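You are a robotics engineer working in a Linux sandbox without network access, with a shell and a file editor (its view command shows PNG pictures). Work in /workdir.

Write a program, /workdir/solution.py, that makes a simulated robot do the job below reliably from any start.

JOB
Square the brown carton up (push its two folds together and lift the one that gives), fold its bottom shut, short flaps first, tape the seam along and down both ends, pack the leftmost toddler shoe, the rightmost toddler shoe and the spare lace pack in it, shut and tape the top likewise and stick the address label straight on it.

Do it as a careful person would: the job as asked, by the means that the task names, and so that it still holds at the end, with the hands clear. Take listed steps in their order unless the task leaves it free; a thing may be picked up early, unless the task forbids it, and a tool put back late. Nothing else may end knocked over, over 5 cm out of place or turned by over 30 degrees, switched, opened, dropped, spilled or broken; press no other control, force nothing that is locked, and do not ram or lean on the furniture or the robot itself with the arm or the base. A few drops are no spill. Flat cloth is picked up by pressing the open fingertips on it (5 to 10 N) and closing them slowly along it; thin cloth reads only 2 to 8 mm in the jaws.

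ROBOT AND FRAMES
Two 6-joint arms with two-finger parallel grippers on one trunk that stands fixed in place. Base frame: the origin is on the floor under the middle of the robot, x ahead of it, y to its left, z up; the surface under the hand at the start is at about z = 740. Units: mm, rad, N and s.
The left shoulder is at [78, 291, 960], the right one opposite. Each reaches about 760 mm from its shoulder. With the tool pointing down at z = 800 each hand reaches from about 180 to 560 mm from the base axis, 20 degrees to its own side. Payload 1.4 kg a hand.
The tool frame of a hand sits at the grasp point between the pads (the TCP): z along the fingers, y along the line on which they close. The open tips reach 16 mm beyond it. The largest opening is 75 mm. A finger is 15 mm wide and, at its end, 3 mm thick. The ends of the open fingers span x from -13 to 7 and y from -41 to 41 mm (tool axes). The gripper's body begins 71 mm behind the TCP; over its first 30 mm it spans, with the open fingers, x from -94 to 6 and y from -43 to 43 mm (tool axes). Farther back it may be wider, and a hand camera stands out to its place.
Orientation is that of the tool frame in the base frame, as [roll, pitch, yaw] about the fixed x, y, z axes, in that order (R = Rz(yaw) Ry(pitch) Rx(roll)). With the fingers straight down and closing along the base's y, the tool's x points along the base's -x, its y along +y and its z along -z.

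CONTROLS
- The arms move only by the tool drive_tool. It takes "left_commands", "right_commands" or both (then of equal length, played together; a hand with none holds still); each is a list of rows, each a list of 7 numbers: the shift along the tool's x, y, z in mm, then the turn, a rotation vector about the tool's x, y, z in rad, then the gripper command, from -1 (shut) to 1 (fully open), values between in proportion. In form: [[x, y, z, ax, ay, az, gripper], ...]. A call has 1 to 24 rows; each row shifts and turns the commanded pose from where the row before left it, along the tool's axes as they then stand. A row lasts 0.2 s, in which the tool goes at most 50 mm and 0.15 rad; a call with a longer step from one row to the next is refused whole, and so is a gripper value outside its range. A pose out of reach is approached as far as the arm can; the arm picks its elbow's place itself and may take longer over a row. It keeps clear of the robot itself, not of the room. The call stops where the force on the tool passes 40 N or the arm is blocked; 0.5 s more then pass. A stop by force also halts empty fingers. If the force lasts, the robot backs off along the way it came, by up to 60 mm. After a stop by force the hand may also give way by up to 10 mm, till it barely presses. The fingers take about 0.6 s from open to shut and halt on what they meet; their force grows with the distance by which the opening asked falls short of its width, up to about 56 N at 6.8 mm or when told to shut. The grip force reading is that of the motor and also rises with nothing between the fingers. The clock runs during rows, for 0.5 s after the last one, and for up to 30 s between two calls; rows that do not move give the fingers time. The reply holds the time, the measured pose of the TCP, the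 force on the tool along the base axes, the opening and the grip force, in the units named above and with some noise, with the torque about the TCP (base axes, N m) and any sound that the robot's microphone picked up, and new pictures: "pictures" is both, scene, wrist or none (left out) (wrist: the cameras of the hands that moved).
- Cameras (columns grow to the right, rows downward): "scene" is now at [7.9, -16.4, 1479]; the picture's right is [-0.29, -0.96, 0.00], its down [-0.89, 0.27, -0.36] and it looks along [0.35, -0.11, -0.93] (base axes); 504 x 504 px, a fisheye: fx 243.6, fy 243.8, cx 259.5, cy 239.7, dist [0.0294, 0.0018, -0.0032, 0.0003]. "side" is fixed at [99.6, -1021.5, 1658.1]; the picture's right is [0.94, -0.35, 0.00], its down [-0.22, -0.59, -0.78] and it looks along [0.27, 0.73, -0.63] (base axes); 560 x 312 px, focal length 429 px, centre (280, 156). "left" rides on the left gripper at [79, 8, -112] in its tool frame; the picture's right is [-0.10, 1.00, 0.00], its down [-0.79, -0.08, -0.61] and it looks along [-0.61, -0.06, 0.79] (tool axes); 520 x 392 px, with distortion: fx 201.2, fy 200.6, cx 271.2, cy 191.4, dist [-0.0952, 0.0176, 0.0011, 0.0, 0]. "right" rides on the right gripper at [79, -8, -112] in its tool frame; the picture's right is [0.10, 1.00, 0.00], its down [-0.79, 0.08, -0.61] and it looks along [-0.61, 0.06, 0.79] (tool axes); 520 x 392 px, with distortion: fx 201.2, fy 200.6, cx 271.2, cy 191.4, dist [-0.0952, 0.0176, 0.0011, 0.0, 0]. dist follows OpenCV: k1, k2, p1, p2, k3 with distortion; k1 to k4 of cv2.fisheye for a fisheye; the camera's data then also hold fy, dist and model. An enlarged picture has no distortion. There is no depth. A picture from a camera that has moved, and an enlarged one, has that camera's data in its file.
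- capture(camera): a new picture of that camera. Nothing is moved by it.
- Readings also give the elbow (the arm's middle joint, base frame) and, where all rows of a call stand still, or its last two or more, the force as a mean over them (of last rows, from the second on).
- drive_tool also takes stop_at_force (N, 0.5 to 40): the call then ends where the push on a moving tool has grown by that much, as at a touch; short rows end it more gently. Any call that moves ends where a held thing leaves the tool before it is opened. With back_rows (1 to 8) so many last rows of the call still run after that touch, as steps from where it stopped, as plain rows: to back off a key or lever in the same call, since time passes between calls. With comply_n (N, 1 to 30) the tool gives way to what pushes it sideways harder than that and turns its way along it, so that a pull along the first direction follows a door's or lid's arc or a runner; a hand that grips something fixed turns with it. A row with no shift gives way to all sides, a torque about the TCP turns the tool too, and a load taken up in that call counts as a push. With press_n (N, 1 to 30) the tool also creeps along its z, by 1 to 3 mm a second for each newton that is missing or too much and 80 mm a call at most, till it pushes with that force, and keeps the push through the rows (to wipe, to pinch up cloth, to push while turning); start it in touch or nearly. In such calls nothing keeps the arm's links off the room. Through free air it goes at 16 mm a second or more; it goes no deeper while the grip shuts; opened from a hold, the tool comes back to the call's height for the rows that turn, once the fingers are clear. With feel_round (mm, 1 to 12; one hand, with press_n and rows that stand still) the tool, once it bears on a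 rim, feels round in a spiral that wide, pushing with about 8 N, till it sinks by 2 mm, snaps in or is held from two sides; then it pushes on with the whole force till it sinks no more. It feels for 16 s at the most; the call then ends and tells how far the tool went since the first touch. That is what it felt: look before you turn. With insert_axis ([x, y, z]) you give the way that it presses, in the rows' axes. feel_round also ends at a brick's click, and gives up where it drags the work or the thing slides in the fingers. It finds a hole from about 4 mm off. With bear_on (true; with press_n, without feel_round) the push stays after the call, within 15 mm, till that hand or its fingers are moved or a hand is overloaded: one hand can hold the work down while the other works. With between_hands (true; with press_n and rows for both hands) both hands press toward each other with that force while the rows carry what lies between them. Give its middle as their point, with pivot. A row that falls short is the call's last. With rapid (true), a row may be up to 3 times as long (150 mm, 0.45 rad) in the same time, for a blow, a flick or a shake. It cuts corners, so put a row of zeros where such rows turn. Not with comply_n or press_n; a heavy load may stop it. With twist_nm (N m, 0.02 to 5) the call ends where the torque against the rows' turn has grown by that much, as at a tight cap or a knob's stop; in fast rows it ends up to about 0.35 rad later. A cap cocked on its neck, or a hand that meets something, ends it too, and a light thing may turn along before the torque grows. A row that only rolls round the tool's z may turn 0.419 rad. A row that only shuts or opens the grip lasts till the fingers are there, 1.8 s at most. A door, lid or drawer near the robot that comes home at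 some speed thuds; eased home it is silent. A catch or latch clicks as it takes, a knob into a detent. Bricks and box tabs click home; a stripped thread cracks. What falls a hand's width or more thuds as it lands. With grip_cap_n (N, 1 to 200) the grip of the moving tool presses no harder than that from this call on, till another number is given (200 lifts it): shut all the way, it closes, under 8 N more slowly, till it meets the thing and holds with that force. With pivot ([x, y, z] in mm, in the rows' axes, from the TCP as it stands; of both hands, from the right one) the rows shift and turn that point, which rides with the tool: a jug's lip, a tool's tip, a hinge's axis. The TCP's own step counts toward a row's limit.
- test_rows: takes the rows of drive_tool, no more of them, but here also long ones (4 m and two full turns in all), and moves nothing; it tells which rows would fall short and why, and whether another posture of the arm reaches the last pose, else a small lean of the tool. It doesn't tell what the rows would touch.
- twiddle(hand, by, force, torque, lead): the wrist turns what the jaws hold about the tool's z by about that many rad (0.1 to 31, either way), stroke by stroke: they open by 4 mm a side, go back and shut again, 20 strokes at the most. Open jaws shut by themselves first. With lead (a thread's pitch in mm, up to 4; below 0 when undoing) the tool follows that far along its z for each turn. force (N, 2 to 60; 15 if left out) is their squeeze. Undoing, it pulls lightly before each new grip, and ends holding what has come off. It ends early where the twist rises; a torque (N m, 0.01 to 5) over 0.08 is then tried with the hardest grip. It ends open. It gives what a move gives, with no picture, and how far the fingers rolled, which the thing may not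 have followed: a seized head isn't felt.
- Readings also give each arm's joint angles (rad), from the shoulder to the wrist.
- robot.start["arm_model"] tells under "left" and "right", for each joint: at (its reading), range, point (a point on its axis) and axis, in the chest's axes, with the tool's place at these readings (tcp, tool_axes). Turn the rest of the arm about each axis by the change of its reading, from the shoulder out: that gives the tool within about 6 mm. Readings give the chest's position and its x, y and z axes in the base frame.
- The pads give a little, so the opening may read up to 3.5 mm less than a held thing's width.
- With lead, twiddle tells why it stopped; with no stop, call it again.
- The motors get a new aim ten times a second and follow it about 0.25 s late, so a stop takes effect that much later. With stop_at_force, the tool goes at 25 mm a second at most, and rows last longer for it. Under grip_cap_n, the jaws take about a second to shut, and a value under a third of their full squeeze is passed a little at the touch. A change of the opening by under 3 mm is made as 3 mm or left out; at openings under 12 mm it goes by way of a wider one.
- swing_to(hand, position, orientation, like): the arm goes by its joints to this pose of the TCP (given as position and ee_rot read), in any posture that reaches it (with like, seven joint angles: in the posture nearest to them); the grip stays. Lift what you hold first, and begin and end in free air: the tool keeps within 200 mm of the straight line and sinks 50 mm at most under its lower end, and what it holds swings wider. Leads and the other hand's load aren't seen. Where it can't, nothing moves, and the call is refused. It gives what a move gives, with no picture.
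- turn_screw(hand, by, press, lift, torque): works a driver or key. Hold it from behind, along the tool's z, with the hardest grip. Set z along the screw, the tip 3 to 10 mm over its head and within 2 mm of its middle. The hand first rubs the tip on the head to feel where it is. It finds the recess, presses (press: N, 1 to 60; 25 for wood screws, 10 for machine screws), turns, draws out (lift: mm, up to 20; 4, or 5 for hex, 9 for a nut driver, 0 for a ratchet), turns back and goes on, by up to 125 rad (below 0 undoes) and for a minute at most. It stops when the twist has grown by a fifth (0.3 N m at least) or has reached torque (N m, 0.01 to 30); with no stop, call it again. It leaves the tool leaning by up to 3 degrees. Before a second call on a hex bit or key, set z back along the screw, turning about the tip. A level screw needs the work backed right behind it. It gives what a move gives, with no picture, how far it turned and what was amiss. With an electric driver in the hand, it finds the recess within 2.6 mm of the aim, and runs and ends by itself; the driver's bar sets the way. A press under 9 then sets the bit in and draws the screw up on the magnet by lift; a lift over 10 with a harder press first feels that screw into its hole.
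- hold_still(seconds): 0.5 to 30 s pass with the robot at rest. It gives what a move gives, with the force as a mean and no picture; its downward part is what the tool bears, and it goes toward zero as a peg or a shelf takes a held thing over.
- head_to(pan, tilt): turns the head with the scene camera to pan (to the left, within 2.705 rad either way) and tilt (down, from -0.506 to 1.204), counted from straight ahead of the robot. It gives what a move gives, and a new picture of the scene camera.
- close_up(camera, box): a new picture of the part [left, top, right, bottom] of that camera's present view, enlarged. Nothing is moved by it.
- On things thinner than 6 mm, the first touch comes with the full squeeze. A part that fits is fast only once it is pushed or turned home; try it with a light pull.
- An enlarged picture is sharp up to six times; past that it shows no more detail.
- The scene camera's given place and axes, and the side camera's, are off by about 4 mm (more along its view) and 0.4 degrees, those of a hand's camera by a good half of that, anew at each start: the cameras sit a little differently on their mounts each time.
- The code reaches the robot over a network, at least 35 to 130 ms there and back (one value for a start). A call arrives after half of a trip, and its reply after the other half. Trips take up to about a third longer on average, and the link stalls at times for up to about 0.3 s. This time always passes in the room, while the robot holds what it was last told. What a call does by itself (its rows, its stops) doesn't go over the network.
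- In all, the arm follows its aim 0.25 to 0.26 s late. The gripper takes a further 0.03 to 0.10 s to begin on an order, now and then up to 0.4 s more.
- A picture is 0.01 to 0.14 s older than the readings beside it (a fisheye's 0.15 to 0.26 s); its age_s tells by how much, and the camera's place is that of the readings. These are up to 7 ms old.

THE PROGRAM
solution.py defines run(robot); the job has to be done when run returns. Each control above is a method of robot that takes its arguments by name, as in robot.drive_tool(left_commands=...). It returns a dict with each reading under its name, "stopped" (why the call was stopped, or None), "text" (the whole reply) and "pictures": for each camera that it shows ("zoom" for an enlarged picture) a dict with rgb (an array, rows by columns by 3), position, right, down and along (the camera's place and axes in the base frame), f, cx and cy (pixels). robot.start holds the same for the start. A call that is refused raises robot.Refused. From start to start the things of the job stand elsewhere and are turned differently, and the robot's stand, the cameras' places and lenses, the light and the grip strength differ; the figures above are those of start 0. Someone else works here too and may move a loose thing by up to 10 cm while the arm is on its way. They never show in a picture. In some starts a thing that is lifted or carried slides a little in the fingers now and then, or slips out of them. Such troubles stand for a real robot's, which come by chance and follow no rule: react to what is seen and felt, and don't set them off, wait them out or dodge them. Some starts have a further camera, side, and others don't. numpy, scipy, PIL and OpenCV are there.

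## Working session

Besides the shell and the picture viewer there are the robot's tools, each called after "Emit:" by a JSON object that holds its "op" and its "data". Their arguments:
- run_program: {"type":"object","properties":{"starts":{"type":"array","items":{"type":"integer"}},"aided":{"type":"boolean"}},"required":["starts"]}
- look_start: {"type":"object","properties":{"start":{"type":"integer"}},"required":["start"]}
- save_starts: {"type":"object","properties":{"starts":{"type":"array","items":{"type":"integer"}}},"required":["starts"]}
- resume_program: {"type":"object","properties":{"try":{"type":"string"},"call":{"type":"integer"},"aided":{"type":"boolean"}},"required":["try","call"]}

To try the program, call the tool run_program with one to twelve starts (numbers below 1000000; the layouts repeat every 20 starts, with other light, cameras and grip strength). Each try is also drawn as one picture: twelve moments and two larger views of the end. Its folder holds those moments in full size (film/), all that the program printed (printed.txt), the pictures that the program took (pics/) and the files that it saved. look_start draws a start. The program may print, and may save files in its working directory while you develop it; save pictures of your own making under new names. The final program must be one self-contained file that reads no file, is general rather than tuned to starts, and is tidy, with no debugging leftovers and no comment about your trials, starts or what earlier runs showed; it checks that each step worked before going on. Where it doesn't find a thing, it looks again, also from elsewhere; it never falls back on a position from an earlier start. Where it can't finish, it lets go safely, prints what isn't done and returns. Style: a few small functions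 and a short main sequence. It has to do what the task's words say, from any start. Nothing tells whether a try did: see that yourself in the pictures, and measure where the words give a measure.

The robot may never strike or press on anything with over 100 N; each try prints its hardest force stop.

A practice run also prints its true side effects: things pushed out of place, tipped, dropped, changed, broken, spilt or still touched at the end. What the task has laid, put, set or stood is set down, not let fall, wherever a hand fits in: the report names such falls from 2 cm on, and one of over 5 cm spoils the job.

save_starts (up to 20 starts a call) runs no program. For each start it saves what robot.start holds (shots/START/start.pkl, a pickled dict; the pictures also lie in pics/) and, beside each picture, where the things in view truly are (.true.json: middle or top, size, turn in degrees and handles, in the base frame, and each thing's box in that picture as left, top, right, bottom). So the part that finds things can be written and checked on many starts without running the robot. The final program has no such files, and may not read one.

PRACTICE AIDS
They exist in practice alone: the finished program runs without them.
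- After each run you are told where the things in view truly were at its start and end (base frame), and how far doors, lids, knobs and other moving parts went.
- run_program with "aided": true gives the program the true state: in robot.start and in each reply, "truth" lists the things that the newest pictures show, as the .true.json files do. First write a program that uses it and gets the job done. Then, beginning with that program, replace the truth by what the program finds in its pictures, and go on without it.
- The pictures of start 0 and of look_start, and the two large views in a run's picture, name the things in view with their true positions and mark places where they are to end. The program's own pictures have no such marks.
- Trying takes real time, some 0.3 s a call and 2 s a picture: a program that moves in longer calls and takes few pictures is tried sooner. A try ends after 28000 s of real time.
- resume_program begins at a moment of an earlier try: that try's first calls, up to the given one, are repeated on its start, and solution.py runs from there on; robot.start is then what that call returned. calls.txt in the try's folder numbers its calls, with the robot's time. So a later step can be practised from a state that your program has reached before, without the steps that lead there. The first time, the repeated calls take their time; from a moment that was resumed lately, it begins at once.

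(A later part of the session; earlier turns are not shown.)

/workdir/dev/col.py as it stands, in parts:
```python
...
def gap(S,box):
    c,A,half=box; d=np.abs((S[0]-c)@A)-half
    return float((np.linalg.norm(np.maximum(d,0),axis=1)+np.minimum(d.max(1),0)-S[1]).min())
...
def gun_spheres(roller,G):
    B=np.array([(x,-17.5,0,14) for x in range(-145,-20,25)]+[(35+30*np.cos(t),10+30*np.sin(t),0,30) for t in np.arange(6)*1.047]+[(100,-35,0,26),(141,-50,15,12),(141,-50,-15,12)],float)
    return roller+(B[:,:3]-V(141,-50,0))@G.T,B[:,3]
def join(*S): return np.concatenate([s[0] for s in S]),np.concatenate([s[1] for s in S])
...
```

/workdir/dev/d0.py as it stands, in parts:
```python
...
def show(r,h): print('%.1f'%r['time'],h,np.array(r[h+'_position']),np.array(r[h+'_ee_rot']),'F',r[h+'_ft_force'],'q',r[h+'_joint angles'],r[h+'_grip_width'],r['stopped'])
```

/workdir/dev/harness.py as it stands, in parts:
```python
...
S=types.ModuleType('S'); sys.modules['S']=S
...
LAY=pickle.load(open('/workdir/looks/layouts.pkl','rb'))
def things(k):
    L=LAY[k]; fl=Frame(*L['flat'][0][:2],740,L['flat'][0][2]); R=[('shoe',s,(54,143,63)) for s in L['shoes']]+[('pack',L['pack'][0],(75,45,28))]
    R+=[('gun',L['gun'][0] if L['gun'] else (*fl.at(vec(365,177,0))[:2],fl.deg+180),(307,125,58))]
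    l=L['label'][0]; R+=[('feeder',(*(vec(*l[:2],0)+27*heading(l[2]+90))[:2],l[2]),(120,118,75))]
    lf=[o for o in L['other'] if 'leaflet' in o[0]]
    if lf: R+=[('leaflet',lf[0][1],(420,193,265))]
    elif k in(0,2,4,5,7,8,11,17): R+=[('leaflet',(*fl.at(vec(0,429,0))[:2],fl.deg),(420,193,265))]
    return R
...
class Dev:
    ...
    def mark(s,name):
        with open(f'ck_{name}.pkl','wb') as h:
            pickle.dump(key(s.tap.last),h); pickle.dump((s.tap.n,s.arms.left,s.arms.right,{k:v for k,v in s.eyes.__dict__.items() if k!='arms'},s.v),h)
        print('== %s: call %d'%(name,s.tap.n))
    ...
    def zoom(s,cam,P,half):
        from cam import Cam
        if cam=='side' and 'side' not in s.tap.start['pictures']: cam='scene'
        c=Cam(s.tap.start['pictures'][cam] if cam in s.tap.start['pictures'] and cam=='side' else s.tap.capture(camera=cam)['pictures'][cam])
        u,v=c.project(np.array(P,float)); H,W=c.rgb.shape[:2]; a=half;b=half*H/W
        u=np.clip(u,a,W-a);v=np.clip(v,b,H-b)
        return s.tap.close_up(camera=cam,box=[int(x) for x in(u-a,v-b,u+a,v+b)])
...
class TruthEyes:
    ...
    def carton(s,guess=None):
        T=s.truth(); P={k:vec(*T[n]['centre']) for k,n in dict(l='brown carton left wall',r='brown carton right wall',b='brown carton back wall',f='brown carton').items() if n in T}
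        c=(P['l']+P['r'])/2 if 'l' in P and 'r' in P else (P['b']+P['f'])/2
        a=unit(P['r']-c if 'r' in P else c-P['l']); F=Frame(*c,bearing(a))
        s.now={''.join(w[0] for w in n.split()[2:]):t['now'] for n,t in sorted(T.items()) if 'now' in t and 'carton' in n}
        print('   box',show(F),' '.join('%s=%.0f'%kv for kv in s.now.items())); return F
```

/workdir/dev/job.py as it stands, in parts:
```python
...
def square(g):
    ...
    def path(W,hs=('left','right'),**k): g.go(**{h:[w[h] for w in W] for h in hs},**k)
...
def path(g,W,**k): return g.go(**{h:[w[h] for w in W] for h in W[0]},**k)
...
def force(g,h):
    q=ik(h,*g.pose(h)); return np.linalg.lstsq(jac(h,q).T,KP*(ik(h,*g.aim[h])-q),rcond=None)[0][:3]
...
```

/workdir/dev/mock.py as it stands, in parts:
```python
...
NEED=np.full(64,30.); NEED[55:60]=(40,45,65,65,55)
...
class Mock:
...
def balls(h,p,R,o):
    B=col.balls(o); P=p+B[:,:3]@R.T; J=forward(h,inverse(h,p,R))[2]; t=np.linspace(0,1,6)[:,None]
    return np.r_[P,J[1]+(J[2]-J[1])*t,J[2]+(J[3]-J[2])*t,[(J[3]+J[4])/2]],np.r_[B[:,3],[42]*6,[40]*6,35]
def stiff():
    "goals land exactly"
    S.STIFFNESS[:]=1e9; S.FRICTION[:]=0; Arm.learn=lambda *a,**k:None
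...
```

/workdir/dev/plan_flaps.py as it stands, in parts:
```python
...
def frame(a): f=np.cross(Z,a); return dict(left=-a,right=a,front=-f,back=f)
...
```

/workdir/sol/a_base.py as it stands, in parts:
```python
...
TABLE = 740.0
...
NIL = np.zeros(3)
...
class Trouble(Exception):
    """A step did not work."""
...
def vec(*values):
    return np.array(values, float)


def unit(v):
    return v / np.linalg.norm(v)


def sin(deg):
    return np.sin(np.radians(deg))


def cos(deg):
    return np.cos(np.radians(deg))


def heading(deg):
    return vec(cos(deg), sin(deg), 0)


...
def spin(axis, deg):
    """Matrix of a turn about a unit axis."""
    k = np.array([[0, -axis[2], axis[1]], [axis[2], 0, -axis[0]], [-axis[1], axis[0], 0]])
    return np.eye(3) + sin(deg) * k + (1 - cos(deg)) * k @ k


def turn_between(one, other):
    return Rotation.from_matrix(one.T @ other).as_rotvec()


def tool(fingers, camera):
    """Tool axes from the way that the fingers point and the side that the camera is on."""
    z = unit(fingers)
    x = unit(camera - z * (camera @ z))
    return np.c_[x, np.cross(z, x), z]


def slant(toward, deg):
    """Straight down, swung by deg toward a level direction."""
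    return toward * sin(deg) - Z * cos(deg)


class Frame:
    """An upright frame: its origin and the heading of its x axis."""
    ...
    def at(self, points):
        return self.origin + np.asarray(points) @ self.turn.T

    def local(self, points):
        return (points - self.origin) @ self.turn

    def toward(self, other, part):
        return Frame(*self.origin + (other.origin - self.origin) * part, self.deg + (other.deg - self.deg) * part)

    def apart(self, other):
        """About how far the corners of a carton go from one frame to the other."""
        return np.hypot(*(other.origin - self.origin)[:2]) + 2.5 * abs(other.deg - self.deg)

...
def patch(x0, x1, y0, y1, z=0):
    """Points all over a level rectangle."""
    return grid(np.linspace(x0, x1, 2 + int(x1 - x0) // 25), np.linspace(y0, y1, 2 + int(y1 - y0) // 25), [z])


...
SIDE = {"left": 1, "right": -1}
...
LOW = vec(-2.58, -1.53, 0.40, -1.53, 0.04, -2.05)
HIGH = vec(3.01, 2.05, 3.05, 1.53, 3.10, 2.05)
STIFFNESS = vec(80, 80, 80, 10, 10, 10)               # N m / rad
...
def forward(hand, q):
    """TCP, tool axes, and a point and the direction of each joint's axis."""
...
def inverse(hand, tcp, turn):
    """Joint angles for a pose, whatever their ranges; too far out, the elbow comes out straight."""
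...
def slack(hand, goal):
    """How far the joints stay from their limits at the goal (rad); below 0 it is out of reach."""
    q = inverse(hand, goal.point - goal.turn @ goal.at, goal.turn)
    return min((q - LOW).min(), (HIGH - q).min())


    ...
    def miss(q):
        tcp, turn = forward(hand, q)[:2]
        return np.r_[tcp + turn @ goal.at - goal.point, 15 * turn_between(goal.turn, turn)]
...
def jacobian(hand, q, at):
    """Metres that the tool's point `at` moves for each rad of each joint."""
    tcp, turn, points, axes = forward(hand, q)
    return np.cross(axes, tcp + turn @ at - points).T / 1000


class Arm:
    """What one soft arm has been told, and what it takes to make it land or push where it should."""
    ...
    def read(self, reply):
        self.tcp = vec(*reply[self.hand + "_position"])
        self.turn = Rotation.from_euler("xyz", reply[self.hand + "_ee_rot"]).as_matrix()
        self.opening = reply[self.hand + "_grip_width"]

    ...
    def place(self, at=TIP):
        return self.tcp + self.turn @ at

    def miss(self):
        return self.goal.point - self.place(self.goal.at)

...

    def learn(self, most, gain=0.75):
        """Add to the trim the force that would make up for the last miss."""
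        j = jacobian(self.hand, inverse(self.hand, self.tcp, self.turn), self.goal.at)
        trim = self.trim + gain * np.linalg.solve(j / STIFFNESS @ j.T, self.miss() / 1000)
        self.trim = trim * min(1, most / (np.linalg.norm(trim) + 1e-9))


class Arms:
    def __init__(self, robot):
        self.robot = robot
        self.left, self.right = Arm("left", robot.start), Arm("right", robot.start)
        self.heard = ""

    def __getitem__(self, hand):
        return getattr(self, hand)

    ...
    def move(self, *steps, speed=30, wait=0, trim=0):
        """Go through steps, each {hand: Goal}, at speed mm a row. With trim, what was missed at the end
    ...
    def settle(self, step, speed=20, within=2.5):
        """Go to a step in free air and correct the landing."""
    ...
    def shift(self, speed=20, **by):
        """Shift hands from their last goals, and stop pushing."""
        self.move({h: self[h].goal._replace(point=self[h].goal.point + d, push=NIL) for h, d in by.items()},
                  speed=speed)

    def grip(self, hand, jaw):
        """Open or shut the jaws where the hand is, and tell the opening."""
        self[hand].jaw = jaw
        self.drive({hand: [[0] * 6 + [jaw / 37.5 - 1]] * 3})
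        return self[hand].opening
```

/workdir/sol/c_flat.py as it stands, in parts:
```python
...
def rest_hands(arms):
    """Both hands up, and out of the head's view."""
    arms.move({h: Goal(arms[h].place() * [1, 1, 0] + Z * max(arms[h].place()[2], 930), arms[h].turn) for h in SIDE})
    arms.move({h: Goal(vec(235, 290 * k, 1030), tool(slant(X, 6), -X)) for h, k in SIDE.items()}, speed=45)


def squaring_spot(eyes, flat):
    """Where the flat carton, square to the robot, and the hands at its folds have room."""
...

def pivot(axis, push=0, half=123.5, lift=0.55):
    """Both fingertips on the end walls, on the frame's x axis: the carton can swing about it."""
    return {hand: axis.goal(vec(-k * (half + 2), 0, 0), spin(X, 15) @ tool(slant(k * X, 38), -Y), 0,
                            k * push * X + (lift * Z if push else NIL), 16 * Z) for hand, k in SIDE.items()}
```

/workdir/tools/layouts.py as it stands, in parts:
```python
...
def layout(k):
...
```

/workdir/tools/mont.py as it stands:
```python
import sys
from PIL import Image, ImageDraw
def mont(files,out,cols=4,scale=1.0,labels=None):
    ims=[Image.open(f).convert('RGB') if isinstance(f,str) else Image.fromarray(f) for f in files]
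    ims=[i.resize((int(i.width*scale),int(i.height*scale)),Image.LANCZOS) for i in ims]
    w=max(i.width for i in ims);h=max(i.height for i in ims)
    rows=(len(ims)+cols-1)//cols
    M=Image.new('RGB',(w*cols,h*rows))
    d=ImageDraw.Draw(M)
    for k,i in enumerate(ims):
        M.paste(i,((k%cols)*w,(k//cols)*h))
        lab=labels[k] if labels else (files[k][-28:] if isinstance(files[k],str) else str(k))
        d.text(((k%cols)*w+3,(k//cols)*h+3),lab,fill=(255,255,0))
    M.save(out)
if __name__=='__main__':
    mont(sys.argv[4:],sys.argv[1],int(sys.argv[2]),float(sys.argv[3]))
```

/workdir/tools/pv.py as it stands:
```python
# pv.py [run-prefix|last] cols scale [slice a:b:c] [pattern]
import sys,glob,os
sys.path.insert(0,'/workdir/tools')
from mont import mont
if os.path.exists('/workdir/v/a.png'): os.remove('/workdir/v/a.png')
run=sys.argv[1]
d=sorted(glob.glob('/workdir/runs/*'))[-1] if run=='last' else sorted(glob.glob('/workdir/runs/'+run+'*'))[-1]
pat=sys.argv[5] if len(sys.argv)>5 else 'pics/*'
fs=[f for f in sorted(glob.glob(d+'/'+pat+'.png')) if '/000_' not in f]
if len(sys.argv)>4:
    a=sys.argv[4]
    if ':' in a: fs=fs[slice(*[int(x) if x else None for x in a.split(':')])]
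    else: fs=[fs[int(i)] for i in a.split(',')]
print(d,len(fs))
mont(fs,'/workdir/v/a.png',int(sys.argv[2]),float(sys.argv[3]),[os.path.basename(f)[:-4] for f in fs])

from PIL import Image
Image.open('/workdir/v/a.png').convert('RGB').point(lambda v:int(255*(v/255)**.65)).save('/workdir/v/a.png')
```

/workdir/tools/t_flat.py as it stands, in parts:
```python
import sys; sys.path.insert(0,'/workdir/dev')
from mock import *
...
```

```bash
cd /workdir; python - <<'E'
s=open('sol/c_flat.py').read()
s=s[:s.index('\n\ndef pivot(')]
open('sol/c_flat.py','w').write(s)
s=open('sol/a_base.py').read()
a=s.index('    def learn('); b=s.index('class Arms:')
s=s[:a]+'''    def strain(self):
        """The force that the arm spends on top of the goal's push, by how far it is off."""
        j = jacobian(self.hand, inverse(self.hand, self.tcp, self.turn), self.goal.at)
        return self.trim + np.linalg.solve(j / STIFFNESS @ j.T, self.miss() / 1000)

    def learn(self, most):
        trim = 0.25 * self.trim + 0.75 * self.strain()
        self.trim = trim * min(1, most / (np.linalg.norm(trim) + 1e-9))


'''+s[b:]
s=s.replace('''    def toward(self, other, part):''','''    def moved(self, *by):
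        return Frame(*self.at(by), self.deg)

    def toward(self, other, part):''')
open('sol/a_base.py','w').write(s)
E
cat > sol/d_box.py <<'E'


# ---------------------------------------------------------------- turning the carton
# A carton's frame is at the middle of its walls, with x along the seam toward the right hand.

ON_FLAPS, ON_BOTTOM = TABLE + 136, TABLE + 54.5
TOP = 54.5
STATIONS = [(420, -180, -45), (400, -210, -48), (440, -140, -42), (385, -235, -52), (455, -105, -38),
            (370, -255, -55), (405, -150, -38)]       # where both arms reach all round the carton, best first


def station(eyes, z):
    """Where the carton has room to be folded and taped."""
    def room(spot):
        return min(eyes.room(spot.at(patch(-124, 124, -89, 89))) - 25, eyes.room(spot.at(patch(-200, 215, -40, 40))), 25)
    return max((Frame(x, y, z, deg) for x, y, deg in STATIONS), key=room)


def pivot(axis, push=0, gap=0):
    """Both fingertips on the end walls, on the frame's x axis: the carton can swing about it."""
    return {hand: axis.goal(vec(-k * (125.5 + gap), 0, 0), spin(X, 15) @ tool(slant(k * X, 38), -Y), 0,
                            push * vec(k, 0, 0.11), 16 * Z) for hand, k in SIDE.items()}


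def take_by_ends(arms, axis, push):
    arms.move(pivot(Frame(*axis.origin[:2], max(945, axis.origin[2]), axis.deg), gap=40), speed=45)
    arms.settle(pivot(axis, gap=22))
    arms.move(pivot(axis), pivot(axis, push), speed=6, wait=2)


def let_go_of_ends(arms, axis):
    arms.move(pivot(axis), pivot(axis, gap=35), speed=8)
    arms.move(pivot(Frame(*axis.origin[:2], 970, axis.deg), gap=55))


def stand_up(arms, tube, spot):
    """Lift the lying carton nearer to its bottom end, so that this swings up, and stand it on its top flaps."""
    start = Frame(*tube.at([-5, -35, 0])[:2], TABLE + 45, tube.deg)
    end = Frame(*spot.at([0, -43, 0])[:2], TABLE + 172, spot.deg)
    take_by_ends(arms, start, 5)
    arms.move(*[pivot(start.toward(end.moved(0, 0, 36), part), 5) for part in (0.25, 0.5, 0.75, 1)], speed=8, wait=2)
    arms.move(pivot(end, 5), speed=5, wait=2)
    let_go_of_ends(arms, end)


# ---------------------------------------------------------------- flaps

def on_flap(side, deg, out, along=0, off=0):
    """A point on an upper flap that is folded in by deg, and the flap's outward normal."""
    short = abs(side[0])
    hinge = side * (120 if short else 85) + Z * (46.6 if short else 51)
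    normal = side * cos(deg) + Z * sin(deg)
    return hinge + (Z * cos(deg) - side * sin(deg)) * out + np.cross(Z, side) * along + normal * off, normal


def aslant(along, across, camera):
    """A tool that points down, by so many degrees along the seam and across it."""
    return tool(vec(sin(along) / cos(along), sin(across) / cos(across), -1), heading(camera))


def short_folders(deg):
    lean = [np.interp(deg, [0, 90, 130, 158], knots) for knots in
            ([42, 40, 28, 15], [5, -12, -20, -8], [28, 24, 22, 12], [-75, -62, -52, -55])]
    return {"left": (-X, aslant(lean[0], 0, 180), 0), "right": (X, aslant(*lean[1:]), 0)}


def long_folders(_):
    return {"left": (Y, aslant(50, -45, -170), 0), "right": (-Y, aslant(0, 45, -90), 66)}


def folding(box, folders, deg, force=0, up=0):
    step = {}
    for hand, (side, turn, jaw) in folders(deg).items():
        point, normal = on_flap(side, deg, 66, off=6.5)
        step[hand] = box.goal(point + up * Z, turn, jaw, -normal * force * np.clip(deg / 12, 0, 1))
    return step


def fold_pair(arms, box, folders, stops, force):
    """Fold two facing flaps at once, so that the pushes cancel, and let them spring back."""
    arms.move(folding(box, folders, -28, up=60), speed=45)
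    arms.settle(folding(box, folders, -24))
    for last, deg in zip([-24] + stops, stops):
        arms.move(*[folding(box, folders, d, force(d)) for d in ((last + deg) / 2, deg)], speed=10, trim=8)
        spy(deg)
    arms.move(*[folding(box, folders, deg) for deg in range(stops[-1] - 20, 20, -20)], speed=15)
    arms.shift(30, left=55 * Z, right=55 * Z)


def wedge_square(arms, box):
    """Hold the right flap and fold the left one in between the long flaps, where it keeps the walls square."""
    turn = tool(slant(Y, 35), -Y)

    def pinch(up, jaw, push=NIL):
        return box.goal(on_flap(X, 0, 72, off=1.75)[0] - turn[:, 2] * up, turn, jaw, push, NIL)

    def fold(deg, force, up=0):
        point, normal = on_flap(-X, deg, 70, -25, 3.5)
        return {"left": box.goal(point + up * Z, tool(slant(X, 24), Y), 40, -normal * force, vec(-3, -20, 16)),
                "right": pinch(-6, None, normal * force * [1, 1, 0])}
    arms.move({**fold(-15, 0, 60), "right": pinch(70, 60)}, speed=45)
    arms.settle({**fold(-15, 0, 35), "right": pinch(50, 60)})
    arms.move(fold(-15, 0), speed=12, wait=1, trim=3)
    if not 0.5 < arms.grip("right", 0) < 8:
        print("pinch", arms.right.opening)
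    arms.move(fold(0, 0), fold(12, 2), fold(30, 3), fold(52, 4), speed=8)
    spy("wedge")
    arms.move(fold(30, 0), fold(10, 0), speed=15)
    arms.grip("right", 50)
    arms.move({**fold(10, 0, 50), "right": pinch(70, 50)}, speed=15)


def straddle(box, up, press=0):
    """The left hand's open fingertips on both long flaps."""
    return {"left": box.goal(vec(-65, 0, TOP + up), tool(slant(X, 28 + up / 8), -X), 72, -press * Z, vec(4, 0, 16))}


def hold_shut(arms, box):
    arms.move(straddle(box, 95), speed=40)
    arms.settle(straddle(box, 70))
    for up, press in ((45, 2), (30, 8), (12, 14), (0, 18), (0, 20)):
        arms.move(straddle(box, up, press), speed=6, trim=5)


def spy(tag):
    pass
E
cat > sol/e_tape.py <<'E'


# ---------------------------------------------------------------- taping
# The gun's frame is at its middle as it lies on its side, with x from the handle to the roller.

ROLLER, HANDLE, GUN_WEIGHT = vec(141, -50, 0), vec(-50, -17.5, -4), (vec(25, 0, 0), 5.5)
GUN_GRASP = tool(slant(X, 10), X)


def in_hand(point):
    return (point - HANDLE) @ GUN_GRASP


def at_gun(gun, up, jaw=None):
    return {"right": gun.goal(HANDLE + up * Z, GUN_GRASP, jaw, NIL, NIL)}


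def take_gun(arms, gun):
    arms.move(at_gun(gun, 170, 55), speed=45)
    arms.settle(at_gun(gun, 50))
    arms.settle(at_gun(gun, 0), speed=10)
    if not 16 < arms.grip("right", 0) < 28:
        print("gun width", arms.right.opening)
    arms.right.load = in_hand(GUN_WEIGHT[0]), GUN_WEIGHT[1]
    arms.move(at_gun(gun, 10), at_gun(gun, 170), speed=12)


def put_gun_back(arms, gun):
    arms.move(at_gun(gun, 170), speed=25)
    arms.settle(at_gun(gun, 30), speed=15)
    arms.move(at_gun(gun, 2), speed=6, trim=2)
    arms.right.load = NIL, 0
    arms.move(at_gun(gun, 0), speed=5, wait=1)
    arms.grip("right", 55)
    arms.move(at_gun(gun, 50), at_gun(gun, 170), speed=20)


class Roller:
    """Guides the gun's roller in the carton's frame: by place along a face, by force into it."""

    def __init__(self, arms, box):
        self.arms, self.box, self.at = arms, box, in_hand(ROLLER)
        self.x, self.z, self.force = 0, 0, NIL

    def goal(self, x, z, pitch, push=NIL, y=0):
        nose = vec(cos(pitch), 0, -sin(pitch))
        return {"right": self.box.goal(vec(x, y, z), np.c_[nose, np.cross(-Y, nose), -Y] @ GUN_GRASP, 0, push, self.at)}

    def go(self, x, z, pitch, push_x=None, push_z=None, speed=6):
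        """Where no push is given, the force that the last step lacked is added."""
        push = vec(self.force[0] if push_x is None else push_x, self.force[1], self.force[2] if push_z is None else push_z)
        self.arms.move(self.goal(x, z, pitch, push), speed=speed)
        self.force = push + self.arms.right.strain() @ self.box.turn
        self.x, y, self.z = self.box.local(self.arms.right.place(self.at))
        print("  %d %d %d > %d %d %d F" % (x, z, pitch, self.x, y, self.z), *self.force.round(1), "rip" if "rip" in self.arms.heard else "")

    def correct(self, x, z):
        """Take the roller to be at (x, z), as felt from the carton's faces."""
        self.at = self.at + self.box.turn @ vec(x - self.x, 0, z - self.z) @ self.arms.right.turn
        self.x, self.z = x, z


def side_hold(box, up, press=0):
    """The left fingertip on the back flap, out of the gun's way."""
    return {"left": box.goal(vec(-75, 64, TOP + 3 + up), aslant(36, -46, -170), 0, -press * Z)}


def tape_first_end(roller):
    roller.go(162, 0, 92, 0, 0, speed=15)
    roller.go(146, 0, 92, -1.5)
    for push in (-3, -5.5):
        roller.go(roller.x, 0, 92, push)
    wall = roller.x
    for z in (14, 28, 38):
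        roller.go(wall, z, 92, -5.5)
    for z in range(42, 92, 5):
        roller.go(wall, z, 92, -2.2)
        if roller.x < wall - 12:
            break
    else:
        raise Trouble("the roller doesn't come over the carton's edge")
    roller.go(wall - 17, roller.z + 2, 92, 0)
    roller.go(wall - 17, roller.z, 92, 0, -1.5)
    roller.go(wall - 17, roller.z - 3, 92, None, -7)
    return wall


def tape_seam(arms, box):
    roller = Roller(arms, box)
    arms.move(roller.goal(175, 110, 92), speed=25)
    wall = tape_first_end(roller)
    spy("corner")
    for x in (100, 80, 60, 40, 15, -10, -35, -60, -80, -95, -107, -116):
        roller.go(x, roller.z, np.interp(x, [-100, -20, 60, 100], [42, 65, 88, 92]), None, -7)
        if x == 100:
            roller.correct(roller.x + 130 - wall, 64)
        if x == 60:
            arms.move(straddle(box, 35), speed=10)
            arms.move(side_hold(box, 35))
            arms.settle(side_hold(box, 10))
            arms.move(side_hold(box, 0), side_hold(box, 0, 15), speed=6, trim=3)
        if roller.z < 52:
            break
    spy("top")
    roller.go(roller.x, roller.z + 4, 42, None, 0)
    roller.go(-146, 62, 40)
    roller.go(-144, 46, 40)
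    for push in (2, 5.5):
        roller.go(roller.x, 46, 40, push)
    for z in (36, 24, 12, 0):
        roller.go(roller.x, z, 40, 5.5)
    spy("far")
    for pitch in (48, 56, 64):
        roller.go(roller.x, 0, pitch, 4)
        if "snap" in arms.heard:
            break
    roller.go(roller.x - 20, 0, pitch, 0, 0)
    roller.go(-165, 90, pitch, 0, 0, speed=15)
    arms.move(roller.goal(60, 120, 85), speed=25)
    arms.move(side_hold(box, 0), side_hold(box, 60), speed=15)
E
cat >> dev/mock.py <<'E'
def gunballs(p,R):
    G=R@GUN_GRASP.T; return col.gun_spheres(p+R@in_hand(ROLLER),G)
def wedge(Sp,p):
    "gap to the leaning leaflet"
    L=Frame(*p[:2],740,p[2]).local(Sp[0]); n=unit(vec(0,-265,150)); d=np.maximum.reduce([(L-vec(0,-96,0))@n,abs(L[:,0])-210,L[:,2]-265]); return (d-Sp[1]).min()
def report(m,boxes=(),tag='',gun=False,box=None,lim=20):
    W={}
    def low(k,v,n):
        if v<W.get(k,(999,))[0]: W[k]=(v,n-m.log[0][0])
    for n,P,J in m.log:
        B={h:balls(h,*P[h],J[h]) for h in SIDE}; L=B['left']
        low('hands',col.apart((L[0],L[1]+NEED[-len(L[1]):]),B['right']),n)
        for h in SIDE: q=inverse(h,*P[h]); low('q'+h[0],100*min((q-LOW).min(),(HIGH-q).min())+13.5,n)
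        if gun: B['gun']=gunballs(*P['right']); low('gun-left',col.apart(L,B['gun']),n); low('gun-table',(B['gun'][0][:,2]-B['gun'][1]).min()-740,n)
        for h,Sp in B.items():
            low('mast',col.apart(Sp,col.MAST)-35,n); low('plate',col.gap(Sp if h=='gun' else (Sp[0][:-13],Sp[1][:-13]),col.PLATE),n)
            for name,p,sz in boxes: low(h[0]+'-'+name,wedge(Sp,p) if name=='leaflet' else col.gap(Sp,(vec(*p[:2],740+sz[2]/2),spin(Z,p[2]),np.array(sz)/2)),n)
    print(tag,' '.join('%s %d@%d'%(k,*v) for k,v in W.items() if v[0]<lim))
    m.log=[]; return W
E
cat > /tmp/t.py <<'E'
import sys; sys.path.insert(0,'/workdir/dev')
from mock import *
stiff(); S.print=lambda *a,**k:None; Arm.strain=lambda s:NIL
def first(r):
    for x,z in((162,0),(135,0),(135,60),(113,66)): r.go(x,z,92,0,0)
    return 130
S.tape_first_end=first
for k in map(int,sys.argv[1:]):
    m=Mock(); arms=Arms(m); e=TruthEyes(None); e.layout(k); f=Frame(*LAY[k]['flat'][0][:2],740,LAY[k]['flat'][0][2]); rest_hands(arms); s=squaring_spot(e,f); T=things(k); T2=[t for t in T if t[0]!='gun']
    g=[t for t in T if t[0]=='gun'][0][1]; gun=Frame(*g[:2],769,g[2]); m.log=[]
    b=station(e,ON_FLAPS); print(k,show(b)); 
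    for name,fn,G in(('stand',lambda:(stand_up(arms,s.moved(-10,0,86),b),rest_hands(arms)),0),('wedge',lambda:wedge_square(arms,b),0),('short',lambda:fold_pair(arms,b,short_folders,[0,30,60,90,120,140,158],lambda d:1),0),
       ('long',lambda:fold_pair(arms,b,long_folders,[0,30,60,90],lambda d:1),0),('hold',lambda:(rest_hands(arms),take_gun(arms,gun),hold_shut(arms,b)),2),('tape',lambda:tape_seam(arms,b),1),('back',lambda:put_gun_back(arms,gun),1)):
        try: fn(); report(m,T2 if G else T,'   '+name,G==1,lim=15)
        except Trouble as x: print('   ',name,x)
E
python /tmp/t.py 2 8 13 16
```

```text
2 (370,-255,876,-55)
   stand plate -7@2
   wedge 
   short hands 4@6
   long hands 8@5
   hold 
   tape gun-left 2@36
   back gun-table -1@4
8 (385,-235,876,-52)
   stand plate 0@3
   wedge 
   short hands 4@6
   long hands 8@5
   hold 
   tape gun-left 5@36
   back gun-table -1@4
13 (455,-105,876,-38)
   stand plate 8@3
   wedge 
   short hands 4@6
   long hands 8@5
   hold 
   tape 
   back gun-table -1@3
16 (405,-150,876,-38)
   stand plate 0@3
   wedge 
   short hands 4@6
   long hands 8@5
   hold 
   tape gun-left 13@36
   back gun-table -1@4
```

```bash
cd /workdir; python - <<'E'
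s=open('sol/d_box.py').read()
s=s.replace('''    return {hand: axis.goal(vec(-k * (125.5 + gap), 0, 0), spin(X, 15) @ tool''','''    lean = spin(X, np.interp(axis.origin[0], [285, 380], [0, 15]))
    return {hand: axis.goal(vec(-k * (125.5 + gap), 0, 0), lean @ tool''')
open('sol/d_box.py','w').write(s)
E
python /tmp/t.py 2 16 | grep stand
cat > solution.py <<'E'
import sys; sys.path.insert(0,'/workdir/dev')
from harness import *
def run(robot):
    d=Dev(robot); arms,eyes=d.arms,d.eyes
    def spy(tag):
        if tag in('wedge',60,120,158,90): d.show(tag); eyes.carton()
    S.spy=spy
    try:
        spot=station(eyes,ON_FLAPS); stand_up(arms,eyes.carton(),spot); rest_hands(arms); box=eyes.carton(); d.mark('stand')
        wedge_square(arms,box); box=eyes.carton(); d.mark('wedge')
        fold_pair(arms,box,short_folders,[0,30,60,85,105,120,140,152,158],lambda a:2+a/40); box=eyes.carton(); d.mark('shorts')
        fold_pair(arms,box,long_folders,[0,15,35,55,75,90],lambda a:6.5); box=eyes.carton(); d.mark('longs')
    except Trouble as e: print('TROUBLE',e)
E
```

```text
   stand 
   stand 
```

Emit:
{"op": "resume_program", "data": {"try": "052_start8", "call": 47, "aided": true}}

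```text
start 8: the program crashed; ended at 174 s after 48 calls; force stops 0; side effects: shoe carton back is still touched; picture: runs/053_start8/film.png
truly, at the start (base frame, mm): toddler shoe middle [606.0, -82.0, 771.0], turned -146.0 degrees; brown carton inside top [330.0, -186.0, 828.0], turned -149.0 degrees; toddler shoe middle [529.0, -128.0, 771.0], turned -152.0 degrees; spare lace pack middle [454.0, -3.0, 754.0], turned -85.0 degrees; address label middle [647.0, -244.0, 815.0], turned -149.0 degrees; brown carton back wall middle [208.0, -313.0, 752.0], turned to 178.0 degrees (shut 90.0, open 0.0); brown carton left wall middle [383.0, -206.0, 749.0], turned to 2.0 degrees (shut 90.0, open 0.0); brown carton front top flap middle [402.0, -304.0, 742.0], turned to 0.0 degrees (shut 90.0, open 0.0); brown carton front bottom flap middle [304.0, -144.0, 742.0], turned to 0.0 degrees (shut 90.0, open 0.0); brown carton back top flap middle [257.0, -393.0, 752.0], turned to 0.0 degrees (shut 90.0, open 0.0); brown carton back bottom flap middle [160.0, -233.0, 752.0], turned to 0.0 degrees (shut 90.0, open 0.0); brown carton left top flap middle [430.0, -283.0, 749.0], turned to 0.0 degrees (shut 90.0, open 0.0); brown carton left bottom flap middle [337.0, -129.0, 749.0], turned to 0.0 degrees (shut 90.0, open 0.0); label feeder middle [660.0, -266.0, 777.0], turned -149.0 degrees; carton leaflet middle [504.0, -634.0, 873.0], turned -149.0 degrees; red tape gun middle [59.0, -609.0, 769.0], turned 31.0 degrees
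truly, at the end (base frame, mm): toddler shoe middle [606.0, -82.0, 771.0], turned -146.0 degrees; brown carton inside top [292.0, -262.0, 828.0], turned -62.0 degrees; toddler shoe middle [529.0, -128.0, 771.0], turned -152.0 degrees; spare lace pack middle [454.0, -3.0, 754.0], turned -85.0 degrees; address label middle [647.0, -244.0, 815.0], turned -149.0 degrees; brown carton back wall middle [406.0, -382.0, 805.0], turned to 159.5 degrees (shut 90.0, open 0.0); brown carton left wall middle [312.0, -205.0, 775.0], turned to 20.5 degrees (shut 90.0, open 0.0); brown carton back bottom flap middle [323.0, -426.0, 805.0], turned to 0.3 degrees (shut 90.0, open 0.0); brown carton left top flap middle [392.0, -163.0, 775.0], turned to 0.4 degrees (shut 90.0, open 0.0); brown carton left bottom flap middle [233.0, -247.0, 775.0], turned to 0.2 degrees (shut 90.0, open 0.0); brown carton back top flap middle [489.0, -338.0, 805.0], turned to 0.9 degrees (shut 90.0, open 0.0); brown carton front bottom flap middle [249.0, -285.0, 742.0], turned to 0.6 degrees (shut 90.0, open 0.0); carton leaflet middle [504.0, -634.0, 873.0], turned -149.0 degrees; label feeder middle [660.0, -266.0, 777.0], turned -149.0 degrees; red tape gun middle [59.0, -609.0, 769.0], turned 31.0 degrees
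truly, parts that move: brown carton back wall turns from 90 (shut) to 0 (open) degrees: 178 at the start, 45 to 178 on the way, 159.5 at the end; brown carton left wall turns from 90 (shut) to 0 (open) degrees: 2 at the start, 2 to 135 on the way, 20.5 at the end; brown carton front top flap turns from 90 (shut) to 0 (open) degrees: 0 at the start, 0 to 1.2 on the way, 0.6 at the end; brown carton front bottom flap turns from 90 (shut) to 0 (open) degrees: 0 at the start, 0 to 1.2 on the way, 0.6 at the end; brown carton back top flap turns from 90 (shut) to 0 (open) degrees: 0 at the start, 0 to 0.9 on the way, 0.9 at the end; brown carton back bottom flap turns from 90 (shut) to 0 (open) degrees: 0 at the start, 0 to 0.3 on the way, 0.3 at the end; brown carton left top flap turns from 90 (shut) to 0 (open) degrees: 0 at the start, 0 to 0.5 on the way, 0.4 at the end; brown carton left bottom flap turns from 90 (shut) to 0 (open) degrees: 0 at the start, 0 to 0.4 on the way, 0.2 at the end
resumed runs/052_start8/ck_square.pkl
   box (307,-315,826,-90) bbf=0 btf=1 bw=102 fbf=1 ftf=0 lbf=0 ltf=0 lw=78 rbf=-0 rtf=-0 rw=78
   box (360,-296,826,-62) bbf=0 btf=1 bw=105 fbf=1 ftf=1 lbf=0 ltf=0 lw=75 rbf=-0 rtf=-0 rw=75
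== stand: call 63
pinch 0.0
   wedge | l miss[ 1 11  3] w40 | r miss[  9 -13   6] w0
   box (363,-302,824,-62) bbf=0 btf=1 bw=109 fbf=1 ftf=1 lbf=0 ltf=0 lw=71 rbf=-0 rtf=-0 rw=71
   box (362,-302,824,-62) bbf=0 btf=1 bw=109 fbf=1 ftf=1 lbf=0 ltf=0 lw=71 rbf=-0 rtf=-0 rw=71
== wedge: call 76
   60 | l miss[-1  4 -3] w0 | r miss[1 4 2] w0
   box (367,-310,819,-62) bbf=0 btf=1 bw=118 fbf=1 ftf=1 lbf=0 ltf=0 lw=62 rbf=-0 rtf=-0 rw=62
   120 | l miss[  6 -12  10] w0 | r miss[-9 10 -3] w0
   box (366,-305,789,-62) bbf=0 btf=1 bw=148 fbf=1 ftf=1 lbf=0 ltf=0 lw=32 rbf=-0 rtf=-0 rw=32
   158 | l miss[ 2 -4 -2] w0 | r miss[-6  5 -2] w0
Traceback (most recent call last):
  File "solution.py", line 11, in run
    fold_pair(arms,box,short_folders,[0,30,60,85,105,120,140,152,158],lambda a:2+a/40); box=eyes.carton(); d.mark('shorts')
    ~~~~~~~~~^^^^^^^^^^^^^^^^^^^^^^^^^^^^^^^^^^^^^^^^^^^^^^^^^^^^^^^^^^^^^^^^^^^^^^^^^
  File "/workdir/sol/d_box.py", line 86, in fold_pair
    spy(deg)
    ~~~^^^^^
  File "solution.py", line 6, in spy
    if tag in('wedge',60,120,158,90): d.show(tag); eyes.carton()
                                                   ~~~~~~~~~~~^^
  File "/workdir/dev/harness.py", line 82, in carton
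    c=(P['l']+P['r'])/2 if 'l' in P and 'r' in P else (P['b']+P['f'])/2
                                                              ~^^^^^
KeyError: 'f'
```

```bash
cd /workdir; cat > solution.py <<'E'
import sys; sys.path.insert(0,'/workdir/dev')
from harness import *
def run(robot):
    d=Dev(robot); arms,eyes=d.arms,d.eyes
    spot=station(eyes,ON_FLAPS); tube=eyes.carton()
    start = Frame(*tube.at([-5, -35, 0])[:2], TABLE + 45, tube.deg)
    end = Frame(*spot.at([0, -43, 0])[:2], TABLE + 172, spot.deg)
    take_by_ends(arms, start, 5)
    for part in (0,.12,.25,.5,.75,1):
        arms.move(pivot(start.toward(end.moved(0, 0, 36), part), 5),speed=8); d.show(part); b=eyes.carton(); d.zoom('scene',b.origin,100)
E
```

```text
(no output)
```

Emit:
{"op": "resume_program", "data": {"try": "052_start8", "call": 47, "aided": true}}

```text
start 8: the program ran to its end; ended at 126 s after 36 calls; force stops 0; side effects: shoe carton back is still touched; shoe carton left is still touched; picture: runs/054_start8/film.png
truly, at the start (base frame, mm): toddler shoe middle [606.0, -82.0, 771.0], turned -146.0 degrees; brown carton inside top [330.0, -186.0, 828.0], turned -149.0 degrees; toddler shoe middle [529.0, -128.0, 771.0], turned -152.0 degrees; spare lace pack middle [454.0, -3.0, 754.0], turned -85.0 degrees; address label middle [647.0, -244.0, 815.0], turned -149.0 degrees; brown carton back wall middle [208.0, -313.0, 752.0], turned to 178.0 degrees (shut 90.0, open 0.0); brown carton left wall middle [383.0, -206.0, 749.0], turned to 2.0 degrees (shut 90.0, open 0.0); brown carton front top flap middle [402.0, -304.0, 742.0], turned to 0.0 degrees (shut 90.0, open 0.0); brown carton front bottom flap middle [304.0, -144.0, 742.0], turned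 to 0.0 degrees (shut 90.0, open 0.0); brown carton back top flap middle [257.0, -393.0, 752.0], turned to 0.0 degrees (shut 90.0, open 0.0); brown carton back bottom flap middle [160.0, -233.0, 752.0], turned to 0.0 degrees (shut 90.0, open 0.0); brown carton left top flap middle [430.0, -283.0, 749.0], turned to 0.0 degrees (shut 90.0, open 0.0); brown carton left bottom flap middle [337.0, -129.0, 749.0], turned to 0.0 degrees (shut 90.0, open 0.0); label feeder middle [660.0, -266.0, 777.0], turned -149.0 degrees; carton leaflet middle [504.0, -634.0, 873.0], turned -149.0 degrees; red tape gun middle [59.0, -609.0, 769.0], turned 31.0 degrees
truly, at the end (base frame, mm): brown carton middle [348.0, -286.0, 823.0], turned -58.0 degrees; toddler shoe middle [606.0, -82.0, 771.0], turned -146.0 degrees; toddler shoe middle [529.0, -128.0, 771.0], turned -152.0 degrees; spare lace pack middle [454.0, -3.0, 754.0], turned -85.0 degrees; address label middle [647.0, -244.0, 815.0], turned -149.0 degrees; brown carton left wall middle [301.0, -167.0, 952.0], turned to 120.6 degrees (shut 90.0, open 0.0); brown carton left bottom flap middle [234.0, -221.0, 977.0], turned to 0.2 degrees (shut 90.0, open 0.0); brown carton right wall middle [421.0, -358.0, 860.0], turned to 120.6 degrees (shut 90.0, open 0.0); brown carton left top flap middle [368.0, -113.0, 926.0], turned to 0.5 degrees (shut 90.0, open 0.0); brown carton right bottom flap middle [354.0, -412.0, 886.0], turned to -0.0 degrees (shut 90.0, open 0.0); brown carton back wall middle [374.0, -239.0, 988.0], turned to 59.4 degrees (shut 90.0, open 0.0); brown carton back bottom flap middle [304.0, -296.0, 1015.0], turned to 0.1 degrees (shut 90.0, open 0.0); brown carton right top flap middle [488.0, -304.0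, 835.0], turned to -0.1 degrees (shut 90.0, open 0.0); brown carton back top flap middle [443.0, -183.0, 961.0], turned to 0.8 degrees (shut 90.0, open 0.0); brown carton front bottom flap middle [278.0, -342.0, 851.0], turned to 1.1 degrees (shut 90.0, open 0.0); brown carton front top flap middle [418.0, -229.0, 797.0], turned to 1.2 degrees (shut 90.0, open 0.0)
truly, parts that move: brown carton back wall turns from 90 (shut) to 0 (open) degrees: 178 at the start, 56.3 to 178 on the way, 59.4 at the end; brown carton left wall turns from 90 (shut) to 0 (open) degrees: 2 at the start, 2 to 123.7 on the way, 120.6 at the end; brown carton front top flap turns from 90 (shut) to 0 (open) degrees: 0 at the start, 0 to 1.3 on the way, 1.2 at the end; brown carton front bottom flap turns from 90 (shut) to 0 (open) degrees: 0 at the start, 0 to 1.1 on the way, 1.1 at the end; brown carton back top flap turns from 90 (shut) to 0 (open) degrees: 0 at the start, 0 to 0.8 on the way, 0.8 at the end; brown carton back bottom flap turns from 90 (shut) to 0 (open) degrees: 0 at the start, 0 to 0.1 on the way, 0.1 at the end; brown carton left top flap turns from 90 (shut) to 0 (open) degrees: 0 at the start, 0 to 0.5 on the way, 0.5 at the end; brown carton left bottom flap turns from 90 (shut) to 0 (open) degrees: 0 at the start, 0 to 0.2 on the way, 0.2 at the end
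resumed runs/052_start8/ck_square.pkl
   box (307,-315,826,-90) bbf=0 btf=1 bw=102 fbf=1 ftf=0 lbf=0 ltf=0 lw=78 rbf=-0 rtf=-0 rw=78
   0 | l miss[ 1 -2 -2] w0 | r miss[1 0 2] w0
   box (308,-308,828,-90) bbf=0 btf=1 bw=98 fbf=1 ftf=0 lbf=0 ltf=0 lw=82 rbf=-0 rtf=-0 rw=82
   0.12 | l miss[1 0 3] w0 | r miss[ 2 -3 -3] w0
   box (320,-290,844,-87) bbf=0 btf=1 bw=86 fbf=1 ftf=0 lbf=0 ltf=0 lw=94 rbf=-0 rtf=-0 rw=94
   0.25 | l miss[-1 10 -6] w0 | r miss[  6 -13 -10] w0
   box (321,-285,850,-84) bbf=0 btf=1 bw=64 fbf=1 ftf=1 lbf=0 ltf=0 lw=116 rbf=-0 rtf=-0 rw=116
   0.5 | l miss[ -7  17 -15] w0 | r miss[  4 -15  -4] w0
   box (328,-284,866,-80) bbf=0 btf=1 bw=56 fbf=1 ftf=1 lbf=0 ltf=0 lw=124 rbf=-0 rtf=-0 rw=124
   0.75 | l miss[ -9  16 -15] w0 | r miss[  7 -17  -2] w0
   box (341,-278,872,-68) bbf=0 btf=1 bw=57 fbf=1 ftf=1 lbf=0 ltf=0 lw=123 rbf=-0 rtf=-0 rw=123
   1 | l miss[-13  14 -14] w0 | r miss[  6 -14   0] w0
   box (361,-262,906,-58) bbf=0 btf=1 bw=59 fbf=1 lbf=0 ltf=0 lw=121 rbf=-0 rtf=-0 rw=121
```

```bash
cd /workdir; python tools/pv.py last 3 0.7 : 'pics/*zoom*'
```

```text
/workdir/runs/054_start8 6
```

View /workdir/v/a.png

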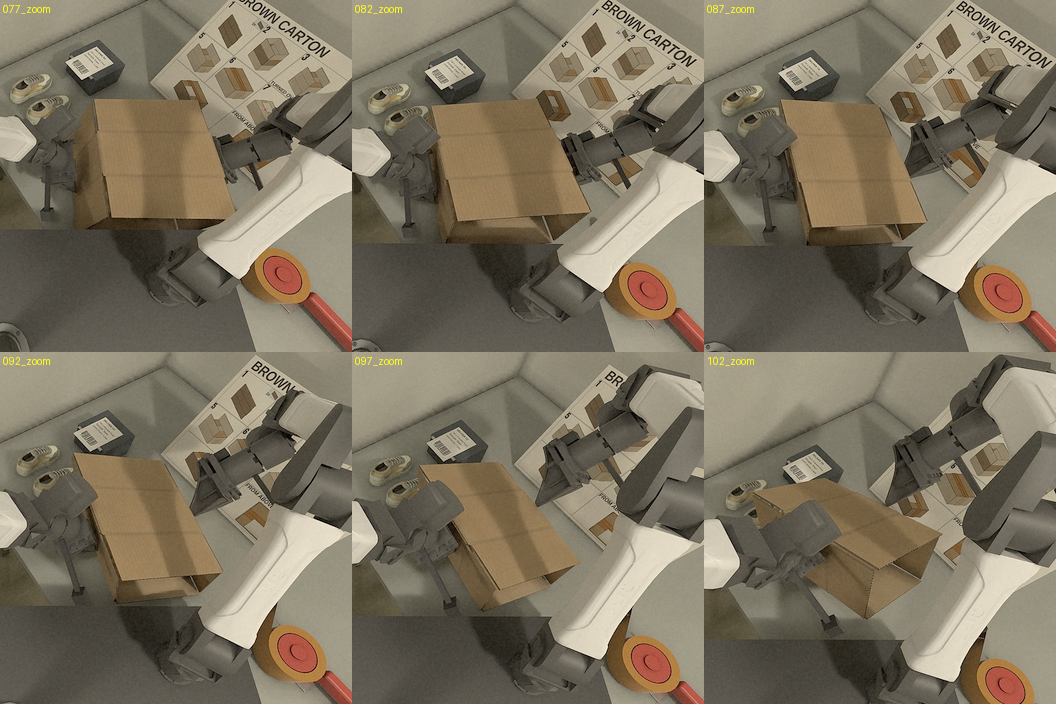

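```bash
cd /workdir; cat > /tmp/p.py <<'E'
import sys; sys.path.insert(0,'/workdir/dev')
from mock import *
for name,F in [('pick8',Frame(275,-320,785,-90)),('pick19',Frame(365,-150,785,-90)),('pick10',Frame(285,-80,785,-90))]+[(str(s),Frame(*Frame(s[0],s[1],0,s[2]).at([0,-43,0])[:2],z,s[2])) for s in((455,-105,-38),(420,-180,-45),(370,-255,-55)) for z in(948,796)]:
    out=[]
    for h,k in SIDE.items():
      for tilt in(38,50):
        r=[(min(40,round(100*slack(h,F.goal(vec(-k*125.5,0,0),spin(X,l)@tool(slant(k*X,tilt),-Y),0,NIL,16*Z)))),-abs(l),l) for l in range(-15,76,15)]
        out+=['%s%d:'%(h[0],tilt)+' '.join('%3d'%x[0] for x in r[1:6])]
    print(name,int(F.origin[2]),*out,sep=' | ')
E
python /tmp/p.py
```

```text
pick8 | 785 | l38: 40  40  40  40  40 | l50: 40  40  40  40  40 | r38: 37  40  40  40  12 | r50: 14  24  29  24 -14
pick19 | 785 | l38: 40  40  40  40  32 | l50: 40  40  40  40  16 | r38: 40  40  40  40  26 | r50: 40  40  40  40  32
pick10 | 785 | l38: 40  40  33  17 -12 | l50: 40  40  29  16 -35 | r38: 40  40  23   1 -35 | r50: 40  40  34  15   0
(455, -105, -38) | 948 | l38: 30  36  40  40  38 | l50: 32  40  40  40  40 | r38:-63 -57 -52 -50 -55 | r50:-78 -74 -74 -77 -88
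(455, -105, -38) | 796 | l38: 30  36  40  40  38 | l50: 32  40  40  40  40 | r38:-39 -31 -25 -23  -9 | r50:-54 -50 -49 -52 -62
(420, -180, -45) | 948 | l38: 30  36  40  40  39 | l50: 32  40  40  40  40 | r38:-68 -63 -61 -52 -44 | r50:-82 -80 -80 -86 -98
(420, -180, -45) | 796 | l38: 30  36  40  40  39 | l50: 32  40  40  40  40 | r38:-42 -36  -4   7   2 | r50:-56 -53 -53 -58 -69
(370, -255, -55) | 948 | l38: 35  40  40  40  40 | l50: 37  40  40  40  40 | r38:-74 -51 -36 -31 -38 | r50:-87 -86 -88 -73 -76
(370, -255, -55) | 796 | l38: 35  40  40  40  40 | l50: 37  40  40  40  40 | r38:-14   5  15  17   1 | r50:-59 -37 -26 -26 -36
```

```bash
cd /workdir
python - <<'E'
s=open('sol/d_box.py').read()
s=s.replace("slant(k * X, 38), -Y), 0,\n                            push","slant(k * X, 50), -Y), 0,\n                            push")
s=s.replace("    lean = spin(X, np.interp(axis.origin[0], [285, 380], [0, 15]))\n","    lean = spin(X, np.interp(axis.origin[2], [790, 900], [3, 30]))\n")
a=s.index('def stand_up'); b=s.index('# ---------------------------------------------------------------- flaps')
s=s[:a]+'''def stand_up(arms, tube):
    """Lift the lying carton nearer to its bottom end, so that this swings up, and stand it on its top flaps."""
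    axis = Frame(*tube.at([-7, -35, 0])[:2], TABLE + 48, tube.deg)
    take_by_ends(arms, axis, 5)
    arms.move(*[pivot(axis.moved(0, 15, up), 5) for up in (30, 70, 115, 160)], speed=8, wait=2)
    spy("up")
    arms.move(pivot(axis.moved(0, 15, 124), 5), speed=5, wait=2)
    let_go_of_ends(arms, axis.moved(0, 15, 124))


'''+s[b:]
a=s.index('def wedge_square'); b=s.index('def straddle')
s=s[:a]+'''def pinch(box, up=-6, jaw=None, push=NIL):
    """The right hand at the right flap."""
    turn = tool(slant(Y, 35), -Y)
    return {"right": box.goal(on_flap(X, 0, 72, off=1.75)[0] - turn[:, 2] * up, turn, jaw, push, NIL)}


def lead(arms, box, spot):
    """Take the open carton by its right flap and slide it to a spot."""
    arms.move(pinch(box, 80, 60), speed=45)
    arms.settle(pinch(box, 50))
    arms.move(pinch(box), speed=12, wait=1, trim=3)
    if not 0.5 < arms.grip("right", 0) < 8:
        print("pinch", arms.right.opening)
    arms.move(*[pinch(box.toward(spot, part)) for part in np.linspace(0.2, 1, 5)], speed=10, wait=1)


def let_go_of_flap(arms, box):
    arms.grip("right", 50)
    arms.move(pinch(box, 70), speed=15)


def wedge_square(arms, box, spot):
    """With the right flap held, draw the walls square and fold the left flap in, where it keeps them so."""
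    def fold(frame, deg, force, up=0):
        point, normal = on_flap(-X, deg, 70, -25, 3.5)
        return {"left": frame.goal(point + up * Z, tool(slant(X, 24), Y), 40, -normal * force, vec(-3, -20, 16)),
                **pinch(spot, push=normal * force * [1, 1, 0])}
    arms.move(fold(box, -15, 0, 70), speed=45)
    arms.settle({"left": fold(box, -15, 0, 35)["left"]})
    arms.move(fold(box, -15, 0), fold(box, 0, 0), fold(box, 10, 2), fold(spot, 14, 2), fold(spot, 30, 3),
              fold(spot, 52, 4), speed=8)
    spy("wedge")
    arms.move(fold(spot, 30, 0), fold(spot, 10, 0), fold(spot, 10, 0, 50), speed=15)


'''+s[b:]
open('sol/d_box.py','w').write(s)
s=open('/tmp/t.py').read()
s=s.replace("stand_up(arms,s.moved(-10,0,86),b)","stand_up(arms,s.moved(-10,0,86))").replace("lambda:wedge_square(arms,b)","lambda:(lead(arms,s.moved(-10,20,136),b),wedge_square(arms,b,b),let_go_of_flap(arms,b))")
s=s.replace("stiff();","""_p=S.posture; worst={}
def post(h,g,*a):
    q=_p(h,g,*a); worst[h]=max(worst.get(h,0),round(np.degrees(np.linalg.norm(turn_between(g.turn,forward(h,q)[1]))))); return q
S.posture=post
stiff();""").replace("try: fn(); report(m,T2 if G else T,'   '+name,","try: worst.clear(); fn(); report(m,T2 if G else T,'   '+name+str({h[0]:v for h,v in worst.items() if v>4}),")
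open('/tmp/t.py','w').write(s)
E
cp /tmp/t.py tools/t_box.py; python /tmp/t.py 2 8 13 19
```

```text
2 (370,-255,876,-55)
   stand{'l': 5, 'r': 18} plate 12@2
   wedge{'l': 5} 
   short{} hands 4@6
   long{'l': 11} hands 8@5
   hold{'l': 5, 'r': 5} 
   tape{} gun-left 2@36
   back{} gun-table -1@4
8 (385,-235,876,-52)
   stand{'l': 5, 'r': 20} 
   wedge{} 
   short{} hands 4@6
   long{'l': 9} hands 8@5
   hold{'l': 5, 'r': 5} 
   tape{} gun-left 5@36
   back{} gun-table -1@4
13 (455,-105,876,-38)
   stand{'l': 5, 'r': 5} 
   wedge{} 
   short{} hands 4@6
   long{} hands 8@5
   hold{'l': 5, 'r': 5} 
   tape{} 
   back{'r': 5} gun-table -1@3
19 (440,-140,876,-42)
   stand{'l': 5, 'r': 5} 
   wedge{} 
   short{} hands 4@6
   long{} hands 8@5
   hold{'l': 5, 'r': 5} 
   tape{} gun-left 14@35
   back{} gun-table -1@3
```

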